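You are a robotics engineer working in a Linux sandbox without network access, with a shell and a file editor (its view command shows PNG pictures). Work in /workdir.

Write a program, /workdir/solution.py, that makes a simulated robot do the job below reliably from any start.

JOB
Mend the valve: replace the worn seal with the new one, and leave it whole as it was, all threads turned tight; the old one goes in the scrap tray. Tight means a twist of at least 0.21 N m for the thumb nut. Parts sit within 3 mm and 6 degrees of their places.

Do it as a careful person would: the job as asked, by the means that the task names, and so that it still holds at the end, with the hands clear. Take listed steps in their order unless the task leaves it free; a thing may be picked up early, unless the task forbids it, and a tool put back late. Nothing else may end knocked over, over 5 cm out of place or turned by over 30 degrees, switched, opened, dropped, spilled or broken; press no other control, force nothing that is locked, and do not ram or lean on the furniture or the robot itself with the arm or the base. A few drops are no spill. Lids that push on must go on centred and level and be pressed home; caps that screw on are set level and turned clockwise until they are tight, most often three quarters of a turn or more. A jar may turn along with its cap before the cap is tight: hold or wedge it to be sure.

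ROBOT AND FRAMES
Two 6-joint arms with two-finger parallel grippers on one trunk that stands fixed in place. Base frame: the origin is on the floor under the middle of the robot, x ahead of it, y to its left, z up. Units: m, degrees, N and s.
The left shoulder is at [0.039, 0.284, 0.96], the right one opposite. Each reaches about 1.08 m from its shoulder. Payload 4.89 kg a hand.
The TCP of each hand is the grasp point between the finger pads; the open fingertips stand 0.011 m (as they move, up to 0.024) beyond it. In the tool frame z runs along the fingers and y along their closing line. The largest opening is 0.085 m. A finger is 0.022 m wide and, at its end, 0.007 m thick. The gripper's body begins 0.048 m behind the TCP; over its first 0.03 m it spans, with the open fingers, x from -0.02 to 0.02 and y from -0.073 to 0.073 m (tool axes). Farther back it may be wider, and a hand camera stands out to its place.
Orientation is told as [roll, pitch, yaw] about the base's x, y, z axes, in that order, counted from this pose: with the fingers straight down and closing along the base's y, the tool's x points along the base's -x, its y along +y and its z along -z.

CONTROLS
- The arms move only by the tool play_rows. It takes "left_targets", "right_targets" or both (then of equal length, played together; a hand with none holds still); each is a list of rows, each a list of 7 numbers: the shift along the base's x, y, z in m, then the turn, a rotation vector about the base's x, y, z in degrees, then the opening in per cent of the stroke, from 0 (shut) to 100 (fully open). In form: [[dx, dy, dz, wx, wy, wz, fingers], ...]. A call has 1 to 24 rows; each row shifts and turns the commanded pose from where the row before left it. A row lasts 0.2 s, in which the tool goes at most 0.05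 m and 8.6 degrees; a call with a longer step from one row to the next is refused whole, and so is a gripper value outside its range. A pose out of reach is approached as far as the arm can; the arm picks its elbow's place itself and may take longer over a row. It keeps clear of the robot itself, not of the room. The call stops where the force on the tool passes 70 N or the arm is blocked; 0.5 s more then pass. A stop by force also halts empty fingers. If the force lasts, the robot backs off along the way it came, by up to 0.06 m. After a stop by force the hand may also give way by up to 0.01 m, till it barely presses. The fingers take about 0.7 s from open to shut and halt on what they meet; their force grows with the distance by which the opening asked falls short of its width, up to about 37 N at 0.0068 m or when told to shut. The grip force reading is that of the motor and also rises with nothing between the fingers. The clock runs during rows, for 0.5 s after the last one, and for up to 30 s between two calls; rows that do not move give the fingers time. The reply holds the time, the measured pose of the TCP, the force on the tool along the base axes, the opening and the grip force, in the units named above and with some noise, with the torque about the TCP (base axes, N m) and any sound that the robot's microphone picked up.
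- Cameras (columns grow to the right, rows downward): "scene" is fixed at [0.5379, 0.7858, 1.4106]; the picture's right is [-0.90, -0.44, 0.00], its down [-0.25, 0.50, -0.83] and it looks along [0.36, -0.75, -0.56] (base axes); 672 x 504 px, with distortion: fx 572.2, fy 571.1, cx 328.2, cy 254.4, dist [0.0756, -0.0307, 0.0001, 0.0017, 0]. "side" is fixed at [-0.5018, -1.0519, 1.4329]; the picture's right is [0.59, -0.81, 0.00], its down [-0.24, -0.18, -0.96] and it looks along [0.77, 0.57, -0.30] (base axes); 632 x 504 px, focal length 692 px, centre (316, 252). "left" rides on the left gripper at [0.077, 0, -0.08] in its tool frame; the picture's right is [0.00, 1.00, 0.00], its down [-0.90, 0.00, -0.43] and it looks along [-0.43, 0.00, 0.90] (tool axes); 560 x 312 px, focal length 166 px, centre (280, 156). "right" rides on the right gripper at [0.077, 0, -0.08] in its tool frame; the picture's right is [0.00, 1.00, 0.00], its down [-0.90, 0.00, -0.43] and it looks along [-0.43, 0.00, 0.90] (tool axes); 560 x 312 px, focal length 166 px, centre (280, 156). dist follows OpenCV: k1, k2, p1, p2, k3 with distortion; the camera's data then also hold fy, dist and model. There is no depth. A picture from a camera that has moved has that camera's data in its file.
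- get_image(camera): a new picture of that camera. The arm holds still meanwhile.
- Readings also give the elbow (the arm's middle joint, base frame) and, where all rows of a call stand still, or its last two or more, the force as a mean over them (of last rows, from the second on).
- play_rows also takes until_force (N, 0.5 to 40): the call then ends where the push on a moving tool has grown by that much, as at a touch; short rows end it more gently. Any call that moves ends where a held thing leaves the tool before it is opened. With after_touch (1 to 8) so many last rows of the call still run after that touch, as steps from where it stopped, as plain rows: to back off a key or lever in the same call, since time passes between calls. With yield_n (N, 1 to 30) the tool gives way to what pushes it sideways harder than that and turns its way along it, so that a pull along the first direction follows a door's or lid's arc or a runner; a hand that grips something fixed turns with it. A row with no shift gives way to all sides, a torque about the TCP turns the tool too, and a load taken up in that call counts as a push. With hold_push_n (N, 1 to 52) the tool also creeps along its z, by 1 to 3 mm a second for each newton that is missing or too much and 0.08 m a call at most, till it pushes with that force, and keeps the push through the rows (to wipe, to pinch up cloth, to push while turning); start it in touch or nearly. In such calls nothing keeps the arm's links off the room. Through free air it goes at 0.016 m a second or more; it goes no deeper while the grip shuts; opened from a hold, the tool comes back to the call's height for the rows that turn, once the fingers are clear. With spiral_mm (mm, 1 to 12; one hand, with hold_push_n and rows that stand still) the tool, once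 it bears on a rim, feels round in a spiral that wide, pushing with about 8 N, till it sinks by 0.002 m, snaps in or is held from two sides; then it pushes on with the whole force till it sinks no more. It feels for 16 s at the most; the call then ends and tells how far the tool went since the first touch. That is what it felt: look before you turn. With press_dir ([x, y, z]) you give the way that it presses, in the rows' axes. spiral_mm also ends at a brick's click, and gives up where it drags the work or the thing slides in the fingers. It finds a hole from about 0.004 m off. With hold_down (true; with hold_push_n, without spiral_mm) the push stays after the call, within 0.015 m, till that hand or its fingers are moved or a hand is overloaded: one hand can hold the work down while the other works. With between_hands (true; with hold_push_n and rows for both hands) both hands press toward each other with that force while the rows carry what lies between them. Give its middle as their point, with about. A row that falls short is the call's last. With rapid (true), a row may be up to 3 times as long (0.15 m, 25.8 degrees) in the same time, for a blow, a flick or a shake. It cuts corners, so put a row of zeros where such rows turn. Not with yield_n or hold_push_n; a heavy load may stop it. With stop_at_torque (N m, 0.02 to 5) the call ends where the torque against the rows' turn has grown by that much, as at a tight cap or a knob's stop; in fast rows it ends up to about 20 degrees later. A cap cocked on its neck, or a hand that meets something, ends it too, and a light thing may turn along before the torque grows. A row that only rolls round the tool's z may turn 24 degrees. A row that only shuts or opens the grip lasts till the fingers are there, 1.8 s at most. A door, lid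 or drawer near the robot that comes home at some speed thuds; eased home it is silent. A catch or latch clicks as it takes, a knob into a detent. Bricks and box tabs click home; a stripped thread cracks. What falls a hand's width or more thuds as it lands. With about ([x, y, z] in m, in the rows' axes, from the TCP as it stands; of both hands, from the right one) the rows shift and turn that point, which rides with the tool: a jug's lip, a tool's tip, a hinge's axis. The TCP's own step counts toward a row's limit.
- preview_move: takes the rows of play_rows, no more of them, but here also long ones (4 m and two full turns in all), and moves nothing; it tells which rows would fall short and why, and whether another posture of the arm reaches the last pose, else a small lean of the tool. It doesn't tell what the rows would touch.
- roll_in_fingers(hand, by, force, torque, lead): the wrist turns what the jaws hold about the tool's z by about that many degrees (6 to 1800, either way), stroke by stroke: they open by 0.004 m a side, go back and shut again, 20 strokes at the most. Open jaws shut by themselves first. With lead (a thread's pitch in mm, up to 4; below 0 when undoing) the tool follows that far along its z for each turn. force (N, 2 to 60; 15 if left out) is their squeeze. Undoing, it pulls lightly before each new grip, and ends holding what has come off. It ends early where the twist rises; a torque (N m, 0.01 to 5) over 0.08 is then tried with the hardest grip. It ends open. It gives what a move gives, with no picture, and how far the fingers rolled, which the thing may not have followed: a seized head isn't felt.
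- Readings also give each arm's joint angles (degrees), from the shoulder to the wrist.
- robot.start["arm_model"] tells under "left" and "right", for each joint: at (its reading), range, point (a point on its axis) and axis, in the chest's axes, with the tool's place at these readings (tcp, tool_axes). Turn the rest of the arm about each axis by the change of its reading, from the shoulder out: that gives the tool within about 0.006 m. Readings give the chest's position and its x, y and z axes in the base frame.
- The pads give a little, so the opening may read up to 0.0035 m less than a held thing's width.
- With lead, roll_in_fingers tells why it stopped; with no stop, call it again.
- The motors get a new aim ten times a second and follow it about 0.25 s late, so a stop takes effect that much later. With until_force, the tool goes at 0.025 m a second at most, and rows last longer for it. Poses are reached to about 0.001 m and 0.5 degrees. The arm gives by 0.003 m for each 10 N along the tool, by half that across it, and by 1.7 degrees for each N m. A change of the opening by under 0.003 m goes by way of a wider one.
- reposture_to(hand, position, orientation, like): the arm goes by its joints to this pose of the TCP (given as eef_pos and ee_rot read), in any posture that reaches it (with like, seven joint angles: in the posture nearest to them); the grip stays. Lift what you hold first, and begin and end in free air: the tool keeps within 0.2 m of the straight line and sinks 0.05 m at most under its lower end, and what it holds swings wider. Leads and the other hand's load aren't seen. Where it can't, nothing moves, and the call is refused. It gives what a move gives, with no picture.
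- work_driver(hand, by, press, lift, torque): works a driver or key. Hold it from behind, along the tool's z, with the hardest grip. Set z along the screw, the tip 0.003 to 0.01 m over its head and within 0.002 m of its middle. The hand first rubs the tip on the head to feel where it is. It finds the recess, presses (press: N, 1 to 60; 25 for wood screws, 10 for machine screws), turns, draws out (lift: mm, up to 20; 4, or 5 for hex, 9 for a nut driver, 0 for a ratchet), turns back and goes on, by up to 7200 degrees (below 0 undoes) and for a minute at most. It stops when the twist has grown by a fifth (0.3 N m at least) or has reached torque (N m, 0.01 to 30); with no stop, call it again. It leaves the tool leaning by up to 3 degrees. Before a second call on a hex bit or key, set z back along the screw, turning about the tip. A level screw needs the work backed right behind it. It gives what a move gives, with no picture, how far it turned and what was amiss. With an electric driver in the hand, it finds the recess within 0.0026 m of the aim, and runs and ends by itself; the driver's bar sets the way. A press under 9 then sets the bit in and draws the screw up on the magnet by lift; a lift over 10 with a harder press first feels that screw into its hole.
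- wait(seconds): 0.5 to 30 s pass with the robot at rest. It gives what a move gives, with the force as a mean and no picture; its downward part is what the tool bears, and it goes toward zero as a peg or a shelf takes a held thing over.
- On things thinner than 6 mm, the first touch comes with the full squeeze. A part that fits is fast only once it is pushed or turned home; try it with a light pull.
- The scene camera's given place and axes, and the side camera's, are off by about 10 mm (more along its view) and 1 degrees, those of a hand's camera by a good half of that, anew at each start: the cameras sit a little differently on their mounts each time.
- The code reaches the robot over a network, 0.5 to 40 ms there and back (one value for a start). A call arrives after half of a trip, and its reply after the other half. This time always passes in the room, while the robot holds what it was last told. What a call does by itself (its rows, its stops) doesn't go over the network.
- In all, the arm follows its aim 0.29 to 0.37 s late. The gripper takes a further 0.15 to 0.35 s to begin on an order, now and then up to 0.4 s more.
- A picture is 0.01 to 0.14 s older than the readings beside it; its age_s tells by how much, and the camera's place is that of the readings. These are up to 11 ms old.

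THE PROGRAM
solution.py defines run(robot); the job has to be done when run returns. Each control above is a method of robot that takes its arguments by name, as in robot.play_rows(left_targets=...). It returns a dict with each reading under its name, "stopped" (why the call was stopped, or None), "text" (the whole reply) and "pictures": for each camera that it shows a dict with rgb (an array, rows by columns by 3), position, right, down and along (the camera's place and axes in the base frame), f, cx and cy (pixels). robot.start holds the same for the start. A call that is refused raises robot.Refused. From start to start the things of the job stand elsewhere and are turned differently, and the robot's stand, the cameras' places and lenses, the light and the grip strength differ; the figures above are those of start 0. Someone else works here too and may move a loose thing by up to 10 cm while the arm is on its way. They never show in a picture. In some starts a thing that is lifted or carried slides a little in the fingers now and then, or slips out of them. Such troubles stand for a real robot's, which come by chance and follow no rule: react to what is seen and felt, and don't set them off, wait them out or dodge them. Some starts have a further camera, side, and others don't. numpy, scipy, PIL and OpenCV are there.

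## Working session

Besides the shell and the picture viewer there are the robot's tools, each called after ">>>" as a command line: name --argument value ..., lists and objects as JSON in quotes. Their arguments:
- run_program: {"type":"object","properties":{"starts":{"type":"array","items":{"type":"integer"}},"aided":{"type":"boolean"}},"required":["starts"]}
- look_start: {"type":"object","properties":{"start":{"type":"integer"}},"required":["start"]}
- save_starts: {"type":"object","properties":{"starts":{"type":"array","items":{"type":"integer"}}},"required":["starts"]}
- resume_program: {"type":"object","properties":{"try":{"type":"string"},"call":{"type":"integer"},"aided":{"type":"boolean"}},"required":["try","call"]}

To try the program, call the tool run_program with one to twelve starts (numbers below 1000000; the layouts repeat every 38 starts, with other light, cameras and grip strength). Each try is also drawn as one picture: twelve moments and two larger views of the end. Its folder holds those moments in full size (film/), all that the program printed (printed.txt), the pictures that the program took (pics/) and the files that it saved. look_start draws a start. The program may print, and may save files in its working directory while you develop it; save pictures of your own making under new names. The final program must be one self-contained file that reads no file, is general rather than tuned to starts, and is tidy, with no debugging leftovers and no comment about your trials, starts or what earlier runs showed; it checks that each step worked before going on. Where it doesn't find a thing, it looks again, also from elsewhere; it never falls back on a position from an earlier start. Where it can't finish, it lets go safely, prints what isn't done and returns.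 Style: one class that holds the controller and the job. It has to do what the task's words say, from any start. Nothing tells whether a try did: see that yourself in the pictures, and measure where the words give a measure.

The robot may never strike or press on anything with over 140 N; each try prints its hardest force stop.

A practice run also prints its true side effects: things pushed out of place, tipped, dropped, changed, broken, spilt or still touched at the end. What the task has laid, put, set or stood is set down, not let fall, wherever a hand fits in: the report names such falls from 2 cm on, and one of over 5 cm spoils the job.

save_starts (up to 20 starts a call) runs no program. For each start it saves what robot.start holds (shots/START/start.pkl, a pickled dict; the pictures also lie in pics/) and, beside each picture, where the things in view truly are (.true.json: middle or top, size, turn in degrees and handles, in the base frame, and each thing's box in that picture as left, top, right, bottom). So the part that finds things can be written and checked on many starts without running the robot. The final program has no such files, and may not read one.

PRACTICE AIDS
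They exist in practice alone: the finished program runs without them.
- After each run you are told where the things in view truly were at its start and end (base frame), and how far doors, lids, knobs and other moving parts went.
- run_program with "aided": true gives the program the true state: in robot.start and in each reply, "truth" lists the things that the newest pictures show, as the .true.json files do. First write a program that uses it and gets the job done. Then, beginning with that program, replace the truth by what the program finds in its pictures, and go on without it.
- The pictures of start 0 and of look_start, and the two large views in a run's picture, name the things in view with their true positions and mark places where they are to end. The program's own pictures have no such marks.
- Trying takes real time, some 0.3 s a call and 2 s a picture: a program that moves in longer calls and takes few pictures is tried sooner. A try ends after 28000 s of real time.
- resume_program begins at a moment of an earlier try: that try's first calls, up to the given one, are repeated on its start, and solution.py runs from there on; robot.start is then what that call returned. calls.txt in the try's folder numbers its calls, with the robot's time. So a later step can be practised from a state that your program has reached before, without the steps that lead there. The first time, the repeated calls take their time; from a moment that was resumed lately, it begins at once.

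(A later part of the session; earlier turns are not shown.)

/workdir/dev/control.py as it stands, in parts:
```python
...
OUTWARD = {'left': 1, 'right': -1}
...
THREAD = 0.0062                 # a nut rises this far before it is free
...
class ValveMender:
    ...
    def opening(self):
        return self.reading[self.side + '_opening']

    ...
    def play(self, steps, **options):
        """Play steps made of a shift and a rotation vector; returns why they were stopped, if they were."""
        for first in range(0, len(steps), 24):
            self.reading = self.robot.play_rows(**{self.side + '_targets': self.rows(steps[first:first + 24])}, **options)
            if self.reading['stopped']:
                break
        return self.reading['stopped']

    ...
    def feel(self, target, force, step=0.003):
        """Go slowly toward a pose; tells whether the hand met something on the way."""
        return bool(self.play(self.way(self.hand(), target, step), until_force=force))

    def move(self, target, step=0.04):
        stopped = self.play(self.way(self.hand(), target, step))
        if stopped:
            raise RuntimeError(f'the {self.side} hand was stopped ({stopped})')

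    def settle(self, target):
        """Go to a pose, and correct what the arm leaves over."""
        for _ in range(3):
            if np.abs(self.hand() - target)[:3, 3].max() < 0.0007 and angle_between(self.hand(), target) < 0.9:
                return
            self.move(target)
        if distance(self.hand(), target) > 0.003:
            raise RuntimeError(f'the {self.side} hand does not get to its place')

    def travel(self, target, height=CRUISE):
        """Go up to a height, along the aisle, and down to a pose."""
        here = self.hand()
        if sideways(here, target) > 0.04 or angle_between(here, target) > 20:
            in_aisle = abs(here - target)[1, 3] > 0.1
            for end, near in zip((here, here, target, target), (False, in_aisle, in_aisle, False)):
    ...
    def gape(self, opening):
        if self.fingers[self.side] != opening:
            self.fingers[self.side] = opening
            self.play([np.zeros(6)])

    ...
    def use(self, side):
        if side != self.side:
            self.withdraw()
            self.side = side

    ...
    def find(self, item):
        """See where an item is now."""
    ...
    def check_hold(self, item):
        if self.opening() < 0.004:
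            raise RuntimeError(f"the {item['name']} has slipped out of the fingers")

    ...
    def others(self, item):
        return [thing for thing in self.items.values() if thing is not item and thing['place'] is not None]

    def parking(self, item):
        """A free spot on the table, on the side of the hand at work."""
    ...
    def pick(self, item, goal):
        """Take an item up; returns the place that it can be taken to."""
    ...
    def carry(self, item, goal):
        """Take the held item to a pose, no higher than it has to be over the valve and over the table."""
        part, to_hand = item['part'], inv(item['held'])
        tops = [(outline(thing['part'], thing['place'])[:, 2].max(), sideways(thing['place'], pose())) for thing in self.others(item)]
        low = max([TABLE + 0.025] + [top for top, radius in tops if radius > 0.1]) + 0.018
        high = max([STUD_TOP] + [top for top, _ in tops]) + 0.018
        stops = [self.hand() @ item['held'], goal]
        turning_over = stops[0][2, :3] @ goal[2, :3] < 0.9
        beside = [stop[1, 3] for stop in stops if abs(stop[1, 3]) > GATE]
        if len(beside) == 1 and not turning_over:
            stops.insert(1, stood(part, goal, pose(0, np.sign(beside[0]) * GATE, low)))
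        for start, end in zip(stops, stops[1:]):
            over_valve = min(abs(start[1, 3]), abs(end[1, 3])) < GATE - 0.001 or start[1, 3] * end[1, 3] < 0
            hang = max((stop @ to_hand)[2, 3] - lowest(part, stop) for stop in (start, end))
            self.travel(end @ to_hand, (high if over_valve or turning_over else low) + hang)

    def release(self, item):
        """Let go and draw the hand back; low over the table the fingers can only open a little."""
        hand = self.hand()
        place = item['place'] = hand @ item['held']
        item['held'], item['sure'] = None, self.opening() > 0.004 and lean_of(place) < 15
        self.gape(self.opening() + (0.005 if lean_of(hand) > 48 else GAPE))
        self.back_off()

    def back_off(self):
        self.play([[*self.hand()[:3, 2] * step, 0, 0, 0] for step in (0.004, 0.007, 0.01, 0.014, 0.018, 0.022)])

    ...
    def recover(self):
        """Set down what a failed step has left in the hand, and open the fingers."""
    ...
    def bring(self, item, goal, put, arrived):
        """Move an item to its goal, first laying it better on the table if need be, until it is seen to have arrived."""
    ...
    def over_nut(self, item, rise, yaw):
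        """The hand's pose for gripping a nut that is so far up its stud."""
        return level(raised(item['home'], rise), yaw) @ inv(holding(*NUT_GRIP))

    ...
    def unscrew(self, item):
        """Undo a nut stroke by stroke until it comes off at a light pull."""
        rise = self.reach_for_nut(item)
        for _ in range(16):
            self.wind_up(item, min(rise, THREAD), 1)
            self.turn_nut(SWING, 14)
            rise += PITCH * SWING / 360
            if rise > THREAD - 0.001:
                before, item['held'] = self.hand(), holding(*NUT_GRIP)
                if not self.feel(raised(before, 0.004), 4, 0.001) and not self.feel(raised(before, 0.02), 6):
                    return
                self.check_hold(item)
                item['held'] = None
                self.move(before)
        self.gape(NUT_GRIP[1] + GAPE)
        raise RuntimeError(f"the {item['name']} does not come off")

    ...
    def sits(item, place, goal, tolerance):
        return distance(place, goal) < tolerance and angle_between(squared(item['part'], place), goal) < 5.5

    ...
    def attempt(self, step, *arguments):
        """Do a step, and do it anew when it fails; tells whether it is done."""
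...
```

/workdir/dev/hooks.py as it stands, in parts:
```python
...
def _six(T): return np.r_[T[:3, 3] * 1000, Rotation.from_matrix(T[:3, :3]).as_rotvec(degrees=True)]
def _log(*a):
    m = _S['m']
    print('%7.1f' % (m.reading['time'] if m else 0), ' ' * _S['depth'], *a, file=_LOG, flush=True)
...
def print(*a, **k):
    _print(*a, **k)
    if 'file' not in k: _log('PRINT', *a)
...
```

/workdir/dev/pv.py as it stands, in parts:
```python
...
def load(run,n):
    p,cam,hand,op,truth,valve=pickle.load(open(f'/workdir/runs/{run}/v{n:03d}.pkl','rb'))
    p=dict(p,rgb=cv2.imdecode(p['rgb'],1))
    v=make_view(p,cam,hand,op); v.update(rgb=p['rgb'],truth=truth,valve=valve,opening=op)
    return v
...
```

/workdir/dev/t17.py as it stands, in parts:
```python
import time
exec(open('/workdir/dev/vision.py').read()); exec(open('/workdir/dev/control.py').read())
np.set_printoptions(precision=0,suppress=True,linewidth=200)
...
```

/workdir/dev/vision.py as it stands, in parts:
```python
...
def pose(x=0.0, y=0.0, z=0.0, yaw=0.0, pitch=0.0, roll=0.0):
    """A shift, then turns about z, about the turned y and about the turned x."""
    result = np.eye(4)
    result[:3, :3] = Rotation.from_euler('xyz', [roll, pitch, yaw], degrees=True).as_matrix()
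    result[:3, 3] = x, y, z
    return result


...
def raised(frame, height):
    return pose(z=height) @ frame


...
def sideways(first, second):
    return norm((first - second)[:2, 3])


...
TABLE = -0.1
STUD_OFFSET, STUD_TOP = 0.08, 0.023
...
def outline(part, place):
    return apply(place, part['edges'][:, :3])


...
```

```bash
cd /workdir; python - <<'EOF'
s=open('dev/control.py').read()
def rep(a,b):
    global s
    assert s.count(a)==1,(s.count(a),a)
    s=s.replace(a,b)
rep('''                if not self.feel(raised(before, 0.004), 4, 0.001) and not self.feel(raised(before, 0.02), 6):
                    return
''','''                if not self.feel(raised(before, 0.004), 4, 0.001):
                    self.move(self.over_nut(item, THREAD + 0.004, 0))
                    if not self.feel(raised(self.hand(), 0.016), 6):
                        return
''')
rep('''        tops = [(outline(thing['part'], thing['place'])[:, 2].max(), sideways(thing['place'], pose())) for thing in self.others(item)]
        low = max([TABLE + 0.025] + [top for top, radius in tops if radius > 0.1]) + 0.018
        high = max([STUD_TOP] + [top for top, _ in tops]) + 0.018
        stops = [self.hand() @ item['held'], goal]
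''','''        stops = [self.hand() @ item['held'], goal]
        points = np.vstack([outline(thing['part'], thing['place']) for thing in self.others(item)])
        off_path = cKDTree(np.linspace(stops[0][:2, 3], goal[:2, 3], 30)).query(points[:, :2])[0]
        low = points[norm(points[:, :2], axis=1) > 0.11, 2].max(initial=TABLE + 0.025) + 0.018
        high = points[off_path < part['radius'] + 0.05, 2].max(initial=STUD_TOP) + 0.018
''')
rep('''            for _ in range(3):
                self.check_hold(item)
                short = (self.hand() - target)[2, 3]
                if short < 0.002 and sideways(self.hand(), target) < 0.0035:
                    self.release(item)
                    return
                if short < 0.002:
                    break
                self.play([np.zeros(6)] * 3, hold_push_n=6, spiral_mm=3, press_dir=[0, 0, -1])
                if short - (self.hand() - target)[2, 3] < 0.001:
                    break
''','''            for spiral in ({}, *[dict(spiral_mm=3)] * 3):
                self.check_hold(item)
                short = (self.hand() - target)[2, 3]
                if short > 0.002:
                    self.play([np.zeros(6)] * 3, hold_push_n=6 if spiral else 4, press_dir=[0, 0, -1], **spiral)
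                if spiral and short - (self.hand() - target)[2, 3] < 0.001:
                    break
            self.check_hold(item)
            if (self.hand() - target)[2, 3] < 0.002 and sideways(self.hand(), target) < 0.0035:
                self.release(item)
                return
''')
open('dev/control.py','w').write(s)
EOF
cat > dev/drops.py <<'EOF'


# ================= my own drop tests =================
def _drop(m, name, rng, kind):
    item = m.items[name]; part = item['part']
    m.recover(); m.use(item['side']); sign = OUTWARD[m.side]
    if not item['sure']: m.find(item)
    m.pick(item, m.parking(item) @ part['lies'][0]['rest'])
    now = m.hand() @ item['held']
    if kind == 'near':      # over the valve's edge, as on the way to or from the table
        at = pose(rng.uniform(-.005, .005), sign * rng.uniform(*_SPAN[name]), _HIGH[name]) @ item['home'] @ pose(*-item['home'][:3, 3])
        at[:3, 3] = rng.uniform(-.005, .005), sign * rng.uniform(*_SPAN[name]), _HIGH[name]
    else:                   # tipped, over the table
        hand = pose(0.0, sign * .3, TABLE + rng.uniform(.075, .11), rng.uniform(-50, 50))
        hand = hand @ (pose(roll=rng.choice([-1, 1]) * rng.uniform(45, 62)) if name == 'handle' else pose(yaw=-sign * -90, pitch=rng.uniform(45, 62)))
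        at = hand @ item['held']
    m.travel(at @ inv(item['held']), .075 + (m.hand() - now)[2, 3] + .01)
    item['place'], item['held'], item['sure'] = m.hand() @ item['held'], None, False
    _log('DROP', name, kind, _six(item['place']))
    m.gape(m.opening() + .03); m.back_off()
_SPAN = {'handle': (.02, .16), 'right nut': (.09, .16), 'left nut': (.09, .16), 'cover': (.01, .18), 'rotor': (.01, .16), 'worn seal': (.01, .16), 'new seal': (.01, .16)}
_HIGH = {'handle': .069, 'right nut': .041, 'left nut': .041, 'cover': .069, 'rotor': .041, 'worn seal': .041, 'new seal': .041}
def _try(m, name, rng, kind, step, *a):
    try: _drop(m, name, rng, kind)
    except (RuntimeError, m.robot.Refused) as e: _log('DROP FAILED', e)
    ok = m.attempt(step, *a); _log('RESULT', name, kind, ok); return ok
def _job(m):
    seed = int(abs(m.robot.start['left_eef_pos'][0]) * 1e4); rng = np.random.default_rng(seed)
    for s in [(m.find_valve,), (m.calibrate, 'right'), (m.calibrate, 'left'), (m.survey,)]: m.attempt(*s)
    V = tuple(np.round(m.valve['right'][:2, 3] / .05).astype(int).tolist()); test = _PLAN.get(V, _PLAN['other']); _log('TEST', V, test)
    def to_stud(name):
        item = m.items[name]; home = item['home']
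        m.bring(item, raised(home, THREAD), m.insert, lambda place: sideways(place, home) < 0.003 and m.sits(item, place, raised(home, THREAD / 2), 0.007))
    if test == 'handle':
        for kind in ['tip', 'near', 'tip', 'near', 'near', 'tip', 'near', 'near']:
            if not _try(m, 'handle', rng, kind, m.put_in, 'handle'): return
        return
    for n in ('handle', 'right nut'): m.attempt(m.take_off, n)
    if test == 'nut':
        for kind in ['tip', 'near', 'tip', 'near', 'near', 'tip', 'near', 'near', 'near']:
            if not _try(m, 'right nut', rng, kind, to_stud, 'right nut'): return
        return
    m.attempt(m.take_off, 'left nut')
    for k in range(3):
        if not _try(m, 'cover', rng, 'near', m.put_in, 'cover'): return
    m.attempt(m.take_off, 'cover')
    for k in range(3):
        if not _try(m, 'rotor', rng, 'near', m.put_in, 'rotor'): return
    m.attempt(m.take_off, 'rotor')
    if not _try(m, 'worn seal', rng, 'near', m.scrap): return
    for k in range(3):
        if not _try(m, 'new seal', rng, 'near', m.put_in, 'new seal'): return
_PLAN = {(15, -1): 'handle', 'other': 'nut'}
EOF
cat > build.sh <<'EOF'
#!/bin/bash
cd /workdir
if [ "$1" = final ]; then cat dev/vision.py dev/control.py > solution.py
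elif [ "$1" = test ]; then cat dev/vision.py dev/control.py dev/hooks.py dev/drops.py > solution.py
else cat dev/vision.py dev/control.py dev/hooks.py > solution.py; fi
python -m py_compile solution.py && wc -l solution.py
EOF
./build.sh test; python - <<'EOF'
import json
for s in range(38):
    c=[t for t in json.load(open(f'/workdir/shots/{s}/pics/000_right.true.json'))['things'] if t['name']=='valve cover'][0]['centre']
    print(s,(round(c[0]/.05),round(c[1]/.05)),end='; ')
EOF
```

```text
1325 solution.py
0 (15, -2); 1 (15, -1); 2 (15, 0); 3 (16, 1); 4 (15, 0); 5 (15, -2); 6 (16, 2); 7 (16, 2); 8 (15, -1); 9 (15, 0); 10 (15, 2); 11 (15, 0); 12 (15, 2); 13 (15, 2); 14 (16, 1); 15 (15, 0); 16 (15, 0); 17 (15, -1); 18 (16, -1); 19 (16, -1); 20 (15, 0); 21 (15, -1); 22 (15, 1); 23 (15, 2); 24 (15, -1); 25 (15, 0); 26 (16, 0); 27 (15, -2); 28 (15, 2); 29 (16, -1); 30 (15, -2); 31 (15, 0); 32 (16, -2); 33 (15, 0); 34 (15, -2); 35 (15, 0); 36 (16, -2); 37 (15, 0); 
```

```bash
cd /workdir && wc -l dev/*.py && cat dev/drops.py
```

```text
    64 dev/base.py
    40 dev/cal0.py
   691 dev/control.py
    53 dev/drops.py
    24 dev/e1.py
    11 dev/e2.py
    34 dev/e3.py
    32 dev/e4.py
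    29 dev/e5.py
    22 dev/e6.py
    34 dev/e7.py
    23 dev/e8.py
    18 dev/e9.py
    17 dev/holds.py
    86 dev/hooks.py
    19 dev/mont.py
    23 dev/ortho.py
    16 dev/pv.py
    21 dev/t1.py
    21 dev/t10.py
     7 dev/t11.py
    18 dev/t12.py
    42 dev/t13.py
    31 dev/t14.py
    32 dev/t15.py
    28 dev/t16.py
    36 dev/t17.py
    27 dev/t18.py
    20 dev/t2.py
    23 dev/t3.py
    19 dev/t4.py
    41 dev/t5.py
    10 dev/t6.py
    17 dev/t7.py
    28 dev/t8.py
    13 dev/t9.py
    14 dev/tab.py
   495 dev/vision.py
    35 dev/vt.py
  2214 total


# ================= my own drop tests =================
def _drop(m, name, rng, kind):
    item = m.items[name]; part = item['part']
    m.recover(); m.use(item['side']); sign = OUTWARD[m.side]
    if not item['sure']: m.find(item)
    m.pick(item, m.parking(item) @ part['lies'][0]['rest'])
    now = m.hand() @ item['held']
    if kind == 'near':      # over the valve's edge, as on the way to or from the table
        at = pose(rng.uniform(-.005, .005), sign * rng.uniform(*_SPAN[name]), _HIGH[name]) @ item['home'] @ pose(*-item['home'][:3, 3])
        at[:3, 3] = rng.uniform(-.005, .005), sign * rng.uniform(*_SPAN[name]), _HIGH[name]
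    else:                   # tipped, over the table
        hand = pose(0.0, sign * .3, TABLE + rng.uniform(.075, .11), rng.uniform(-50, 50))
        hand = hand @ (pose(roll=rng.choice([-1, 1]) * rng.uniform(45, 62)) if name == 'handle' else pose(yaw=-sign * -90, pitch=rng.uniform(45, 62)))
        at = hand @ item['held']
    m.travel(at @ inv(item['held']), .075 + (m.hand() - now)[2, 3] + .01)
    item['place'], item['held'], item['sure'] = m.hand() @ item['held'], None, False
    _log('DROP', name, kind, _six(item['place']))
    m.gape(m.opening() + .03); m.back_off()
_SPAN = {'handle': (.02, .16), 'right nut': (.09, .16), 'left nut': (.09, .16), 'cover': (.01, .18), 'rotor': (.01, .16), 'worn seal': (.01, .16), 'new seal': (.01, .16)}
_HIGH = {'handle': .069, 'right nut': .041, 'left nut': .041, 'cover': .069, 'rotor': .041, 'worn seal': .041, 'new seal': .041}
def _try(m, name, rng, kind, step, *a):
    try: _drop(m, name, rng, kind)
    except (RuntimeError, m.robot.Refused) as e: _log('DROP FAILED', e)
    ok = m.attempt(step, *a); _log('RESULT', name, kind, ok); return ok
def _job(m):
    seed = int(abs(m.robot.start['left_eef_pos'][0]) * 1e4); rng = np.random.default_rng(seed)
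    for s in [(m.find_valve,), (m.calibrate, 'right'), (m.calibrate, 'left'), (m.survey,)]: m.attempt(*s)
    V = tuple(np.round(m.valve['right'][:2, 3] / .05).astype(int).tolist()); test = _PLAN.get(V, _PLAN['other']); _log('TEST', V, test)
    def to_stud(name):
        item = m.items[name]; home = item['home']
        m.bring(item, raised(home, THREAD), m.insert, lambda place: sideways(place, home) < 0.003 and m.sits(item, place, raised(home, THREAD / 2), 0.007))
    if test == 'handle':
        for kind in ['tip', 'near', 'tip', 'near', 'near', 'tip', 'near', 'near']:
            if not _try(m, 'handle', rng, kind, m.put_in, 'handle'): return
        return
    for n in ('handle', 'right nut'): m.attempt(m.take_off, n)
    if test == 'nut':
        for kind in ['tip', 'near', 'tip', 'near', 'near', 'tip', 'near', 'near', 'near']:
            if not _try(m, 'right nut', rng, kind, to_stud, 'right nut'): return
        return
    m.attempt(m.take_off, 'left nut')
    for k in range(3):
        if not _try(m, 'cover', rng, 'near', m.put_in, 'cover'): return
    m.attempt(m.take_off, 'cover')
    for k in range(3):
        if not _try(m, 'rotor', rng, 'near', m.put_in, 'rotor'): return
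    m.attempt(m.take_off, 'rotor')
    if not _try(m, 'worn seal', rng, 'near', m.scrap): return
    for k in range(3):
        if not _try(m, 'new seal', rng, 'near', m.put_in, 'new seal'): return
_PLAN = {(15, -1): 'handle', 'other': 'nut'}
```

```bash
cd /workdir && cat dev/control.py
```

```text
# ---------------------------------------------------------------- the job

STROKE = 0.085                  # the gripper's full opening
OUTWARD = {'left': 1, 'right': -1}
SHOULDER = {side: pose(0.039, 0.284 * sign) for side, sign in OUTWARD.items()}      # in the base frame
REST = {side: pose(0.5, 0.45 * sign, 1.15) for side, sign in OUTWARD.items()}       # likewise
WORKPLACE = pose(0.7, 0, 0.85)                                                      # likewise: the middle of the search
TRIES = 6

HOVER = 0.075                   # the hand looks at a part from this far behind its grip
CRUISE = 0.11                   # the empty hand travels at this height
AISLE = 0.05                    # and on the near side of this x, clear of the instruction card
GATE = 0.21                     # beyond this y, a hand that is low over the table is clear of the valve
GAPE = 0.02                     # the fingers open this much wider than the part
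TILTS = (0, 15, 25, 35, 45, -20, -35, -55)
CALIBRATION_VIEWS = [pose(z=0.2), pose(z=0.125, yaw=80), pose(0.06, z=0.12), pose(z=0.125, yaw=-80), pose(z=0.13, pitch=-28)]

PITCH = 0.001                   # of the studs' thread
THREAD = 0.0062                 # a nut rises this far before it is free
SWING = 280                     # the wrist's turn in one stroke
TIGHT, TIGHT_ENOUGH = 0.31, 0.25    # N m: the twist aimed at, and the least accepted when the fingers slip first
NUT_GRIP = NUT['lies'][0]['grips'][0]

# home: the part's place in the valve; entry: how far above it the part first meets another;
# parking: where it best waits on the table, as x and the distance sideways.
ITEMS = {
    'handle': dict(part=HANDLE, home=pose(z=0.0333, pitch=-2), entry=0.019, parking=(-0.02, 0.28)),
    'left nut': dict(part=NUT, home=pose(y=STUD_OFFSET, z=0.009), entry=0.014, parking=(0.04, 0.22)),
    'right nut': dict(part=NUT, home=pose(y=-STUD_OFFSET, z=0.009), entry=0.014, parking=(0.04, 0.22)),
    'cover': dict(part=COVER, home=pose(), entry=0.052, parking=(-0.02, 0.52)),
    'rotor': dict(part=ROTOR, home=pose(z=-0.023), entry=0.023, parking=(0.06, 0.38)),
    'worn seal': dict(part=WORN_SEAL, home=pose(z=-0.028), entry=0.028, parking=(0.04, 0.3)),
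    'new seal': dict(part=NEW_SEAL, home=pose(z=-0.028), entry=0.028, parking=(0, 0.3))}


class ValveMender:
    """Moves the arms, looks through their cameras and does the job. A step that fails raises RuntimeError."""

    def __init__(self, robot):
        self.robot = robot
        self.reading = robot.start
        self.side = 'left'                                      # the hand at work
        self.fingers = {side: STROKE for side in OUTWARD}       # the openings last asked for
        self.valve = {side: WORKPLACE for side in OUTWARD}      # the valve in the base frame, as each hand measures it
        self.mount = {side: inv(self.hand(side)) @ self.local(camera_of(robot.start['pictures'][side])) for side in OUTWARD}
        self.tray = None
        # place: where it was last known to be; sure: whether it should still lie so; held: its pose in the hand.
        self.items = {name: dict(item, name=name, place=None, sure=True, held=None) for name, item in ITEMS.items()}

    # ------------------------------------------------------------ arms

    def local(self, frame):
        """A pose in the base frame, told in the valve's."""
        return inv(self.valve[self.side]) @ frame

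    def hand(self, side=None):
        side = side or self.side
        roll, pitch, yaw = self.reading[side + '_ee_rot']
        return self.local(pose(*self.reading[side + '_eef_pos'], yaw, pitch, roll))

    def opening(self):
        return self.reading[self.side + '_opening']

    def torque(self):
        """The twist that resists a clockwise turn of the hand."""
        return self.reading[self.side + '_torque'][2]

    def bearing(self, frame):
        """The direction from the shoulder to a pose, which is the middle of the wrist's range of yaw there."""
        x, y = (frame - self.local(SHOULDER[self.side]))[:2, 3]
        return np.degrees(np.arctan2(y, x))

    def wrist(self, frame):
        """How far the hand, in a pose, is turned from the middle of its range."""
        return wrap(yaw_of(frame) - self.bearing(frame))

    def rows(self, steps):
        axes, percent = self.valve[self.side][:3, :3], 100 * self.fingers[self.side] / STROKE
        return [[*map(float, [*axes @ step[:3], *axes @ step[3:], percent])] for step in steps]

    def play(self, steps, **options):
        """Play steps made of a shift and a rotation vector; returns why they were stopped, if they were."""
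        for first in range(0, len(steps), 24):
            self.reading = self.robot.play_rows(**{self.side + '_targets': self.rows(steps[first:first + 24])}, **options)
            if self.reading['stopped']:
                break
        return self.reading['stopped']

    def way(self, start, end, step=0.04, turn=7.5):
        """Steps along the straight line between two poses, with the wrist turning the way that it can."""
        yaws = [self.bearing(frame) + self.wrist(frame) for frame in (start, end)]
        leans = Rotation.from_matrix([(pose(yaw=-yaw) @ frame)[:3, :3] for yaw, frame in zip(yaws, (start, end))])
        lean = (leans[1] * leans[0].inv()).as_rotvec(degrees=True)
        shift, swing = end[:3, 3] - start[:3, 3], yaws[1] - yaws[0]
        count = int(max(norm(shift) / step, (norm(lean) + abs(swing)) / turn)) + 1
        turns = [Rotation.from_euler('z', yaws[0] + swing * share, degrees=True)
                 * Rotation.from_rotvec(lean * share, degrees=True) * leans[0] for share in np.linspace(0, 1, count + 1)]
        return [[*shift / count, *(after * before.inv()).as_rotvec(degrees=True)] for before, after in zip(turns, turns[1:])]

    def feel(self, target, force, step=0.003):
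        """Go slowly toward a pose; tells whether the hand met something on the way."""
        return bool(self.play(self.way(self.hand(), target, step), until_force=force))

    def move(self, target, step=0.04):
        stopped = self.play(self.way(self.hand(), target, step))
        if stopped:
            raise RuntimeError(f'the {self.side} hand was stopped ({stopped})')

    def settle(self, target):
        """Go to a pose, and correct what the arm leaves over."""
        for _ in range(3):
            if np.abs(self.hand() - target)[:3, 3].max() < 0.0007 and angle_between(self.hand(), target) < 0.9:
                return
            self.move(target)
        if distance(self.hand(), target) > 0.003:
            raise RuntimeError(f'the {self.side} hand does not get to its place')

    def travel(self, target, height=CRUISE):
        """Go up to a height, along the aisle, and down to a pose."""
        here = self.hand()
        if sideways(here, target) > 0.04 or angle_between(here, target) > 20:
            in_aisle = abs(here - target)[1, 3] > 0.1
            for end, near in zip((here, here, target, target), (False, in_aisle, in_aisle, False)):
                corner = end.copy()
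                corner[0, 3], corner[2, 3] = min(end[0, 3], AISLE) if near else end[0, 3], max(end[2, 3], height)
                if distance(self.hand(), corner) > 0.004 or angle_between(self.hand(), corner) > 10:
                    self.move(corner)
        if distance(self.hand(), target) > 0.002 or angle_between(self.hand(), target) > 1:
            self.move(target)

    def gape(self, opening):
        if self.fingers[self.side] != opening:
            self.fingers[self.side] = opening
            self.play([np.zeros(6)])

    def reaches(self, target):
        """Whether the hand gets to a pose, coming along its fingers, with some reach to spare."""
        angle = np.radians(self.bearing(target))
        behind = pose(0.012 * np.cos(angle), 0.012 * np.sin(angle)) @ target @ pose(z=0.1)
        steps = self.way(self.hand(), behind, 0.5, 30) + [[*-0.1 * target[:3, 2], 0, 0, 0]]
        text = self.robot.preview_move(**{self.side + '_targets': self.rows(steps)})['text']
        return 'fall short' not in text

    def withdraw(self):
        """Take the hand at work up and out of the way."""
        rest = self.local(REST[self.side])
        if distance(self.hand(), rest) > 0.02:
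            self.travel(rest)

    def use(self, side):
        if side != self.side:
            self.withdraw()
            self.side = side

    # ------------------------------------------------------------ seeing

    def look(self):
        picture = self.robot.get_image(camera=self.side)['pictures'][self.side]
        return make_view(picture, self.hand() @ self.mount[self.side], self.hand(), self.opening())

    def look_from(self, viewpoint):
        self.travel(viewpoint)
        self.gape(STROKE)
        return self.look()

    @staticmethod
    def valve_in(view, around, yaws):
        """The closed valve's pose as one view shows it near a pose, or None."""
        found = [candidate for rise in np.arange(-0.06, 0.061, 0.015)
                 for candidate in candidates([view], CLOSED_VALVE, around[:3, 3], 0.1, around[2, 3] + rise, 1)]
        found.sort(key=lambda candidate: -candidate[0])
        fits = [fit([view], CLOSED_VALVE, place @ pose(yaw=yaw), (0.01, 0.01, 0.015, 0, 0, 6))
                for _, place in found[:4] for yaw in yaws]
        place, _, support = max(fits, key=lambda result: result[2], default=(None, None, 0))
        return place if support > 0.65 else None

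    def find_valve(self):
        """Find the valve's blue cover in all cameras at once, then look at it from straight above."""
        views = []
        for name, picture in self.robot.start['pictures'].items():
            camera = self.local(camera_of(picture))
            if name != 'side':
                views.append(make_view(picture, camera, camera @ inv(self.mount[name]) if name in OUTWARD else None, STROKE))
        self.use('right')
        for viewpoint in (None, pose(-0.05, -0.25, 0.4), pose(-0.05, 0.1, 0.4)):
            if viewpoint is not None:
                views.append(self.look_from(viewpoint))
            found = [candidate for height in np.arange(-0.25, 0.2, 0.02)
                     for candidate in candidates(views, CLOSED_VALVE, (0, 0), 0.4, height, 1)]
            if found:
                rough = max(found, key=lambda candidate: candidate[0])[1]
                self.move(raised(rough, 0.24))
                views.append(self.look())
                valve = self.valve_in(views[-1], rough, range(-80, 81, 10))
                if valve is not None:
                    self.valve = {side: WORKPLACE @ valve for side in OUTWARD}
                    return
        raise RuntimeError('the valve is not to be seen')

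    def calibrate(self, side):
        """Measure the valve's pose and the way a hand's camera really sits, from several sides."""
        self.use(side)
        views, sightings = [], []
        for viewpoint in CALIBRATION_VIEWS:
            view = self.look_from(viewpoint)
            seen = self.valve_in(view, pose(), [0])
            if seen is not None:
                views.append(view)
                sightings.append(seen[:3, 3])
        if len(views) < 4:
            raise RuntimeError(f'the {side} camera does not show the valve clearly')
        equations = np.vstack([np.hstack([np.eye(3), -view['camera'][:3, :3]]) for view in views])
        centre, offset = np.split(np.linalg.lstsq(equations, np.concatenate(sightings), rcond=None)[0], 2)
        for view in views:
            view['camera'] = view['camera'] @ pose(*offset)
        valve, error, support = fit(views, CLOSED_VALVE, pose(*centre), (0.01, 0.01, 0.01, 0, 0, 5),
                                    mount_spread=(0.01, 0.01, 0.01, 1, 1, 1))
        if support < 0.6:
            raise RuntimeError(f'the views of the {side} camera disagree')
        self.valve[side], self.mount[side] = self.valve[side] @ valve, self.mount[side] @ pose(*offset) @ error

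    def survey(self):
        """Look over the table on each side for the scrap tray and the new seal, and share the parts out between the hands."""
        seal = self.items['new seal']
        for x, y, z in ((0.03, 0.33, 0.2), (-0.03, 0.45, 0.15), (0.03, 0.2, 0.15), (-0.05, 0.33, 0.3)):
            for side in (self.side, other(self.side)):
                if self.tray is None or seal['place'] is None:
                    self.use(side)
                    view = self.look_from(pose(x, y * OUTWARD[side], z))
                    if self.tray is None:
                        self.tray = next(iter(recognise([view], TRAY, guesses_on_table(view, TRAY, 0.35), least=0.55)), None)
                    if seal['place'] is None:
                        seal['place'] = next(iter(recognise([view], NEW_SEAL, guesses_on_table(view, NEW_SEAL, 0.3), least=0.55)), None)
        if self.tray is None or seal['place'] is None:
            raise RuntimeError('the scrap tray or the new seal is not to be seen')
        for item in self.items.values():
            if item is not seal:
                item['place'] = item['home']
            across = (item['place'] if item is seal or item['part'] is NUT else self.tray)[1, 3]
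            item['side'] = 'left' if across > 0 else 'right'

    def find_tray(self):
        """Look at the tray anew from the aisle."""
        y = self.tray[1, 3]
        for viewpoint in (pose(AISLE, y, 0.15), pose(AISLE, y - 0.08, 0.2), pose(AISLE, y + 0.08, 0.25)):
            view = self.look_from(viewpoint)
            found = recognise([view], TRAY, [self.tray] + guesses_on_table(view, TRAY, 0.35), least=0.55)
            if found:
                self.tray = found[0]
                return
        raise RuntimeError('the scrap tray is not to be seen')

    @staticmethod
    def note(item, views, place):
        """Note an item's place; where it stands at home or on the table, its height and lean are known."""
        part = item['part']
        for support in (item['home'], raised(lie_of(part, place)['rest'], TABLE)):
            standing = pose(yaw=yaw_of(place @ inv(support))) @ support
            standing[:2, 3] = place[:2, 3]
            if distance(standing, place) < (0.0015 if part is NUT else 0.0035) and angle_between(standing, place) < 4:
                place = fit(views, part, standing, (0.002, 0.002, 0, 0, 0, 2), frame=level(standing), reaches=(3, 2, 1.5))[0]
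                break
        item['place'], item['sure'] = place, True

    def sightings(self, item, views, starts, least):
        """The poses that the views bear out for an item, leaving out those of its twin."""
        twins = [twin['place'] for twin in self.others(item) if twin['part'] is item['part'] and twin['sure']]
        return [place for place in recognise(views, item['part'], starts, LOOSE, least)
                if all(distance(place, twin) > 0.022 for twin in twins)]

    def inspect(self, item, rough):
        """Look closely, from two sides, at what may be the item; tells whether it is."""
< truncated lines 275-393 >
...           if (self.clear(item, arrival, width + 0.005) and self.clear(item, grasp, width)
                    and all(self.clear(item, grasp @ pose(z=back), width + GAPE) for back in (0, HOVER / 2, HOVER))
                    and within_reach(grasp) and within_reach(arrival)):
                return held, width, end
        item['side'] = other(self.side)
        raise RuntimeError(f"the {self.side} hand does not get at the {item['name']}")

    # ------------------------------------------------------------ handling

    def approach(self, item, goal):
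        """Come to just over an item, following it if it has been moved; returns the plan for it."""
        for _ in range(TRIES):
            place = item['place'] = squared(item['part'], item['place'])
            held, width, end = self.plan(item, goal)
            hover = place @ inv(held) @ pose(z=HOVER)
            self.gape(width + GAPE)
            self.travel(hover)
            seen = self.find(item)
            if distance(seen, place) < 0.01 and angle_between(seen, place) < 8 and distance(self.hand(), hover) < 0.01:
                return held, width, end
        raise RuntimeError(f"the {item['name']} does not stay in its place")

    def descend(self, item, grasp):
        """Bring the open fingers down round an item."""
        if self.feel(grasp @ pose(z=0.028), 8, 0.005) or self.feel(grasp, 6, 0.005) and distance(self.hand(), grasp) > 0.003:
            raise RuntimeError(f"something is in the way of the {item['name']}")

    def close_on(self, item, width):
        self.gape(0)
        if abs(self.opening() - width) > 0.004:
            self.gape(width + GAPE)
            raise RuntimeError(f"the fingers did not close on the {item['name']}")

    def pick(self, item, goal):
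        """Take an item up; returns the place that it can be taken to."""
        held, width, end = self.approach(item, goal)
        part, place = item['part'], item['place']
        grasp, at_home = place @ inv(held), sideways(place, item['home']) < 0.008 and distance(place, item['home']) < 0.03
        if at_home and part is NUT:
            self.unscrew(item)
            return end
        self.descend(item, grasp)
        self.settle(grasp)
        if not at_home and not any(distance(seen, place) < 0.005 for seen in recognise([self.look()], part, [place])):
            raise RuntimeError(f"the {item['name']} is no longer between the fingers")
        self.close_on(item, width)
        item['held'] = held
        if self.feel(raised(grasp, item['entry'] + 0.005 if at_home else 0.01), 20, 0.005):
            raise RuntimeError(f"the {item['name']} did not come away with the hand")
        return end

    def carry(self, item, goal):
        """Take the held item to a pose, no higher than it has to be over the valve and over the table."""
        part, to_hand = item['part'], inv(item['held'])
        stops = [self.hand() @ item['held'], goal]
        points = np.vstack([outline(thing['part'], thing['place']) for thing in self.others(item)])
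        off_path = cKDTree(np.linspace(stops[0][:2, 3], goal[:2, 3], 30)).query(points[:, :2])[0]
        low = points[norm(points[:, :2], axis=1) > 0.11, 2].max(initial=TABLE + 0.025) + 0.018
        high = points[off_path < part['radius'] + 0.05, 2].max(initial=STUD_TOP) + 0.018
        turning_over = stops[0][2, :3] @ goal[2, :3] < 0.9
        beside = [stop[1, 3] for stop in stops if abs(stop[1, 3]) > GATE]
        if len(beside) == 1 and not turning_over:
            stops.insert(1, stood(part, goal, pose(0, np.sign(beside[0]) * GATE, low)))
        for start, end in zip(stops, stops[1:]):
            over_valve = min(abs(start[1, 3]), abs(end[1, 3])) < GATE - 0.001 or start[1, 3] * end[1, 3] < 0
            hang = max((stop @ to_hand)[2, 3] - lowest(part, stop) for stop in (start, end))
            self.travel(end @ to_hand, (high if over_valve or turning_over else low) + hang)

    def release(self, item):
        """Let go and draw the hand back; low over the table the fingers can only open a little."""
        hand = self.hand()
        place = item['place'] = hand @ item['held']
        item['held'], item['sure'] = None, self.opening() > 0.004 and lean_of(place) < 15
        self.gape(self.opening() + (0.005 if lean_of(hand) > 48 else GAPE))
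        self.back_off()

    def back_off(self):
        self.play([[*self.hand()[:3, 2] * step, 0, 0, 0] for step in (0.004, 0.007, 0.01, 0.014, 0.018, 0.022)])

    def set_down(self, item, goal):
        """Lower the item until it stands on the table or in the tray, and let go."""
        self.carry(item, raised(goal, 0.04))
        self.measure_hold(item)
        target = goal @ inv(item['held'])
        if not self.feel(raised(target, 0.012), 4, 0.005) and not self.feel(raised(target, -0.008), 3):
            raise RuntimeError(f"the {item['name']} does not come to stand")
        if (self.hand() - target)[2, 3] > 0.006:
            raise RuntimeError(f"something is in the way of the {item['name']}")
        self.release(item)

    def insert(self, item, goal):
        """Lower the item into its place in the valve, feeling for the way in where it catches."""
        entry = item['entry'] + (item['home'] - goal)[2, 3]
        for _ in range(3):
            self.carry(item, raised(goal, entry + 0.014))
            self.measure_hold(item)
            target = goal @ inv(item['held'])
            aside = np.zeros(2)
            if item['part'] is COVER:       # it has to get onto the rotor's shaft first, wherever that stands
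                aside = (self.items['rotor']['place'] - goal)[:2, 3]
            self.settle(pose(*aside, entry + 0.003) @ target)
            for height in np.append(np.arange(entry - 0.002, 0, -0.005), -0.004):
                if self.feel(pose(*aside * (height > 0.028), height) @ target, 4, 0.002):
                    break
            for spiral in ({}, *[dict(spiral_mm=3)] * 3):
                self.check_hold(item)
                short = (self.hand() - target)[2, 3]
                if short > 0.002:
                    self.play([np.zeros(6)] * 3, hold_push_n=6 if spiral else 4, press_dir=[0, 0, -1], **spiral)
                if spiral and short - (self.hand() - target)[2, 3] < 0.001:
                    break
            self.check_hold(item)
            if (self.hand() - target)[2, 3] < 0.002 and sideways(self.hand(), target) < 0.0035:
                self.release(item)
                return
            self.feel(raised(self.hand(), entry + 0.005 - (self.hand() - target)[2, 3]), 20, 0.005)
        raise RuntimeError(f"the {item['name']} does not go into its place")

    def recover(self):
        """Set down what a failed step has left in the hand, and open the fingers."""
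        for item in self.items.values():
            if item['held'] is not None:
                if self.opening() > 0.004:
                    self.carry(item, stood(item['part'], self.hand() @ item['held'], raised(self.parking(item), 0.045)))
                    self.feel(raised(self.hand(), -0.07), 3)
                self.release(item)
                item['sure'] = False
        if self.fingers[self.side] == 0:
            self.gape(self.opening() + GAPE)

    def bring(self, item, goal, put, arrived):
        """Move an item to its goal, first laying it better on the table if need be, until it is seen to have arrived."""
        self.use(item['side'])
        if (not item['sure'] or arrived(item['place'])) and arrived(self.find(item)):
            return
        for _ in range(TRIES):
            end = self.pick(item, goal)
            (put if end is goal else self.set_down)(item, end)
            if arrived(self.find(item)):
                return
            if end is goal:
                break
        raise RuntimeError(f"the {item['name']} is not where it should be")

    # ------------------------------------------------------------ thumb nuts

    def over_nut(self, item, rise, yaw):
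        """The hand's pose for gripping a nut that is so far up its stud."""
        return level(raised(item['home'], rise), yaw) @ inv(holding(*NUT_GRIP))

    def wind_up(self, item, rise, way):
        """Turn the open hand back for a new stroke in the given direction, and grip the nut."""
        self.gape(NUT_GRIP[1] + GAPE)
        turn = -way * SWING / 2 - self.wrist(self.hand())
        count = int(abs(turn) / 22) + 1
        self.play([[0, 0, 0, 0, 0, turn / count]] * count)
        self.settle(self.over_nut(item, rise, yaw_of(self.hand())))
        self.close_on(item, NUT_GRIP[1])

    def room(self):
        """How far the hand can still turn clockwise in this stroke."""
        return self.wrist(self.hand()) + SWING / 2

    def turn_nut(self, angle, count, **options):
        """Turn the gripped nut in equal rows, following its thread; anticlockwise counts as positive."""
        return self.play([[0, 0, PITCH * angle / count / 360, 0, 0, angle / count]] * count, **options)

    def reach_for_nut(self, item):
        """Bring the open fingers round a nut on its stud; returns how far up the nut is."""
        rise = np.clip((item['place'] - item['home'])[2, 3], 0, THREAD)
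        grasp = self.over_nut(item, rise, 0)
        self.gape(NUT_GRIP[1] + GAPE)
        self.travel(raised(grasp, HOVER))
        self.descend(item, grasp)
        return rise

    def unscrew(self, item):
        """Undo a nut stroke by stroke until it comes off at a light pull."""
        rise = self.reach_for_nut(item)
        for _ in range(16):
            self.wind_up(item, min(rise, THREAD), 1)
            self.turn_nut(SWING, 14)
            rise += PITCH * SWING / 360
            if rise > THREAD - 0.001:
                before, item['held'] = self.hand(), holding(*NUT_GRIP)
                if not self.feel(raised(before, 0.004), 4, 0.001):
                    self.move(self.over_nut(item, THREAD + 0.004, 0))
                    if not self.feel(raised(self.hand(), 0.016), 6):
                        return
                self.check_hold(item)
                item['held'] = None
                self.move(before)
        self.gape(NUT_GRIP[1] + GAPE)
        raise RuntimeError(f"the {item['name']} does not come off")

    def tighten(self, item, rise):
        """Turn the gripped nut on in small steps until it is tight, slips or runs free; returns the twist reached."""
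        twists, reached = [], 0
        while reached < TIGHT and len(twists) < (30 if reached > 0.1 else 8):
            if self.room() < (0 if twists else 50):
                self.wind_up(item, rise, -1)
            self.turn_nut(-4, 1)
            twists.append(self.torque())
            reached = max(reached, sum(twists[-3:]) / 3)
        return reached

    def screw_down(self, item):
        """Run a nut down its stud, stroke by stroke, and tighten it; returns the twist reached."""
        rise = self.reach_for_nut(item)
        self.wind_up(item, rise, -1)
        seated, reached = rise < 0.0005, 0
        for _ in range(20):
            if seated:
                reached = self.tighten(item, rise)
                if reached > TIGHT_ENOUGH:
                    break
            if self.room() < 20:
                self.wind_up(item, rise, -1)
            if rise > THREAD - 0.002:
                self.play([[0, 0, -0.0006, 0, 0, 0]])       # a light push starts the thread
            room = self.room()
            stopped = self.turn_nut(-room, int(room / (20 if rise > 0.0015 else 12)) + 1, stop_at_torque=0.12)
            seated = bool(stopped) or self.torque() > 0.12
            rise = max(rise - PITCH * (room - self.room()) / 360, 0)
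        self.turn_nut(1, 1)
        self.gape(NUT_GRIP[1] + GAPE)
        self.back_off()
        return reached

    # ------------------------------------------------------------ steps

    @staticmethod
    def sits(item, place, goal, tolerance):
        return distance(place, goal) < tolerance and angle_between(squared(item['part'], place), goal) < 5.5

    def take_off(self, name):
        item = self.items[name]
        self.use(item['side'])
        self.bring(item, self.parking(item) @ item['part']['lies'][0]['rest'], self.set_down,
                   lambda place: upright(item['part'], place) and place[2, 3] < TABLE + 0.006)

    def scrap(self):
        def in_tray(place):
            return np.abs(inv(self.tray) @ place)[:3, 3].max() < 0.022

        item = self.items['worn seal']
        self.use('left' if self.tray[1, 3] > 0 else 'right')
        self.find_tray()
        self.bring(item, level(self.tray) @ pose(-0.005, 0, 0.004), self.set_down, in_tray)
        self.find_tray()
        if not in_tray(item['place']):
            raise RuntimeError('the worn seal is not in the tray')

    def put_in(self, name):
        item = self.items[name]
        self.bring(item, item['home'], self.insert, lambda place: self.sits(item, place, item['home'], 0.0025))

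    def fasten(self, name):
        item = self.items[name]
        home = item['home']
        self.bring(item, raised(home, THREAD), self.insert,
                   lambda place: sideways(place, home) < 0.003 and self.sits(item, place, raised(home, THREAD / 2), 0.007))
        self.use('left' if home[1, 3] > 0 else 'right')
        reached = self.screw_down(item)
        item['place'] = home
        if distance(self.find(item), home) > 0.002:
            self.take_off(name)
            raise RuntimeError(f'the {name} did not run down onto the cover')
        if reached < TIGHT_ENOUGH:
            raise RuntimeError(f'the {name} does not get tight')

    def attempt(self, step, *arguments):
        """Do a step, and do it anew when it fails; tells whether it is done."""
        for _ in range(TRIES):
            try:
                self.recover()
                step(*arguments)
                return True
            except (RuntimeError, self.robot.Refused) as trouble:
                print(f'Trouble: {trouble}.')
        return False

    def work(self):
        steps = [('find the valve', self.find_valve)]
        steps += [(f'calibrate the {side} camera', self.calibrate, side) for side in ('right', 'left')]
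        steps += [('find the scrap tray and the new seal', self.survey)]
        steps += [(f'take off the {name}', self.take_off, name) for name in ('handle', 'right nut', 'left nut', 'cover', 'rotor')]
        steps += [('put the worn seal in the scrap tray', self.scrap)]
        steps += [(f'put in the {name}', self.put_in, name) for name in ('new seal', 'rotor', 'cover')]
        steps += [(f'screw down the {name}', self.fasten, name) for name in ('left nut', 'right nut')]
        steps += [('put on the handle', self.put_in, 'handle')]
        while steps and self.attempt(*steps[0][1:]):
            steps.pop(0)
        self.attempt(self.withdraw)
        print('Not done: ' + '; '.join(step[0] for step in steps) + '.' if steps else 'The valve is mended.')


def run(robot):
    ValveMender(robot).work()
```

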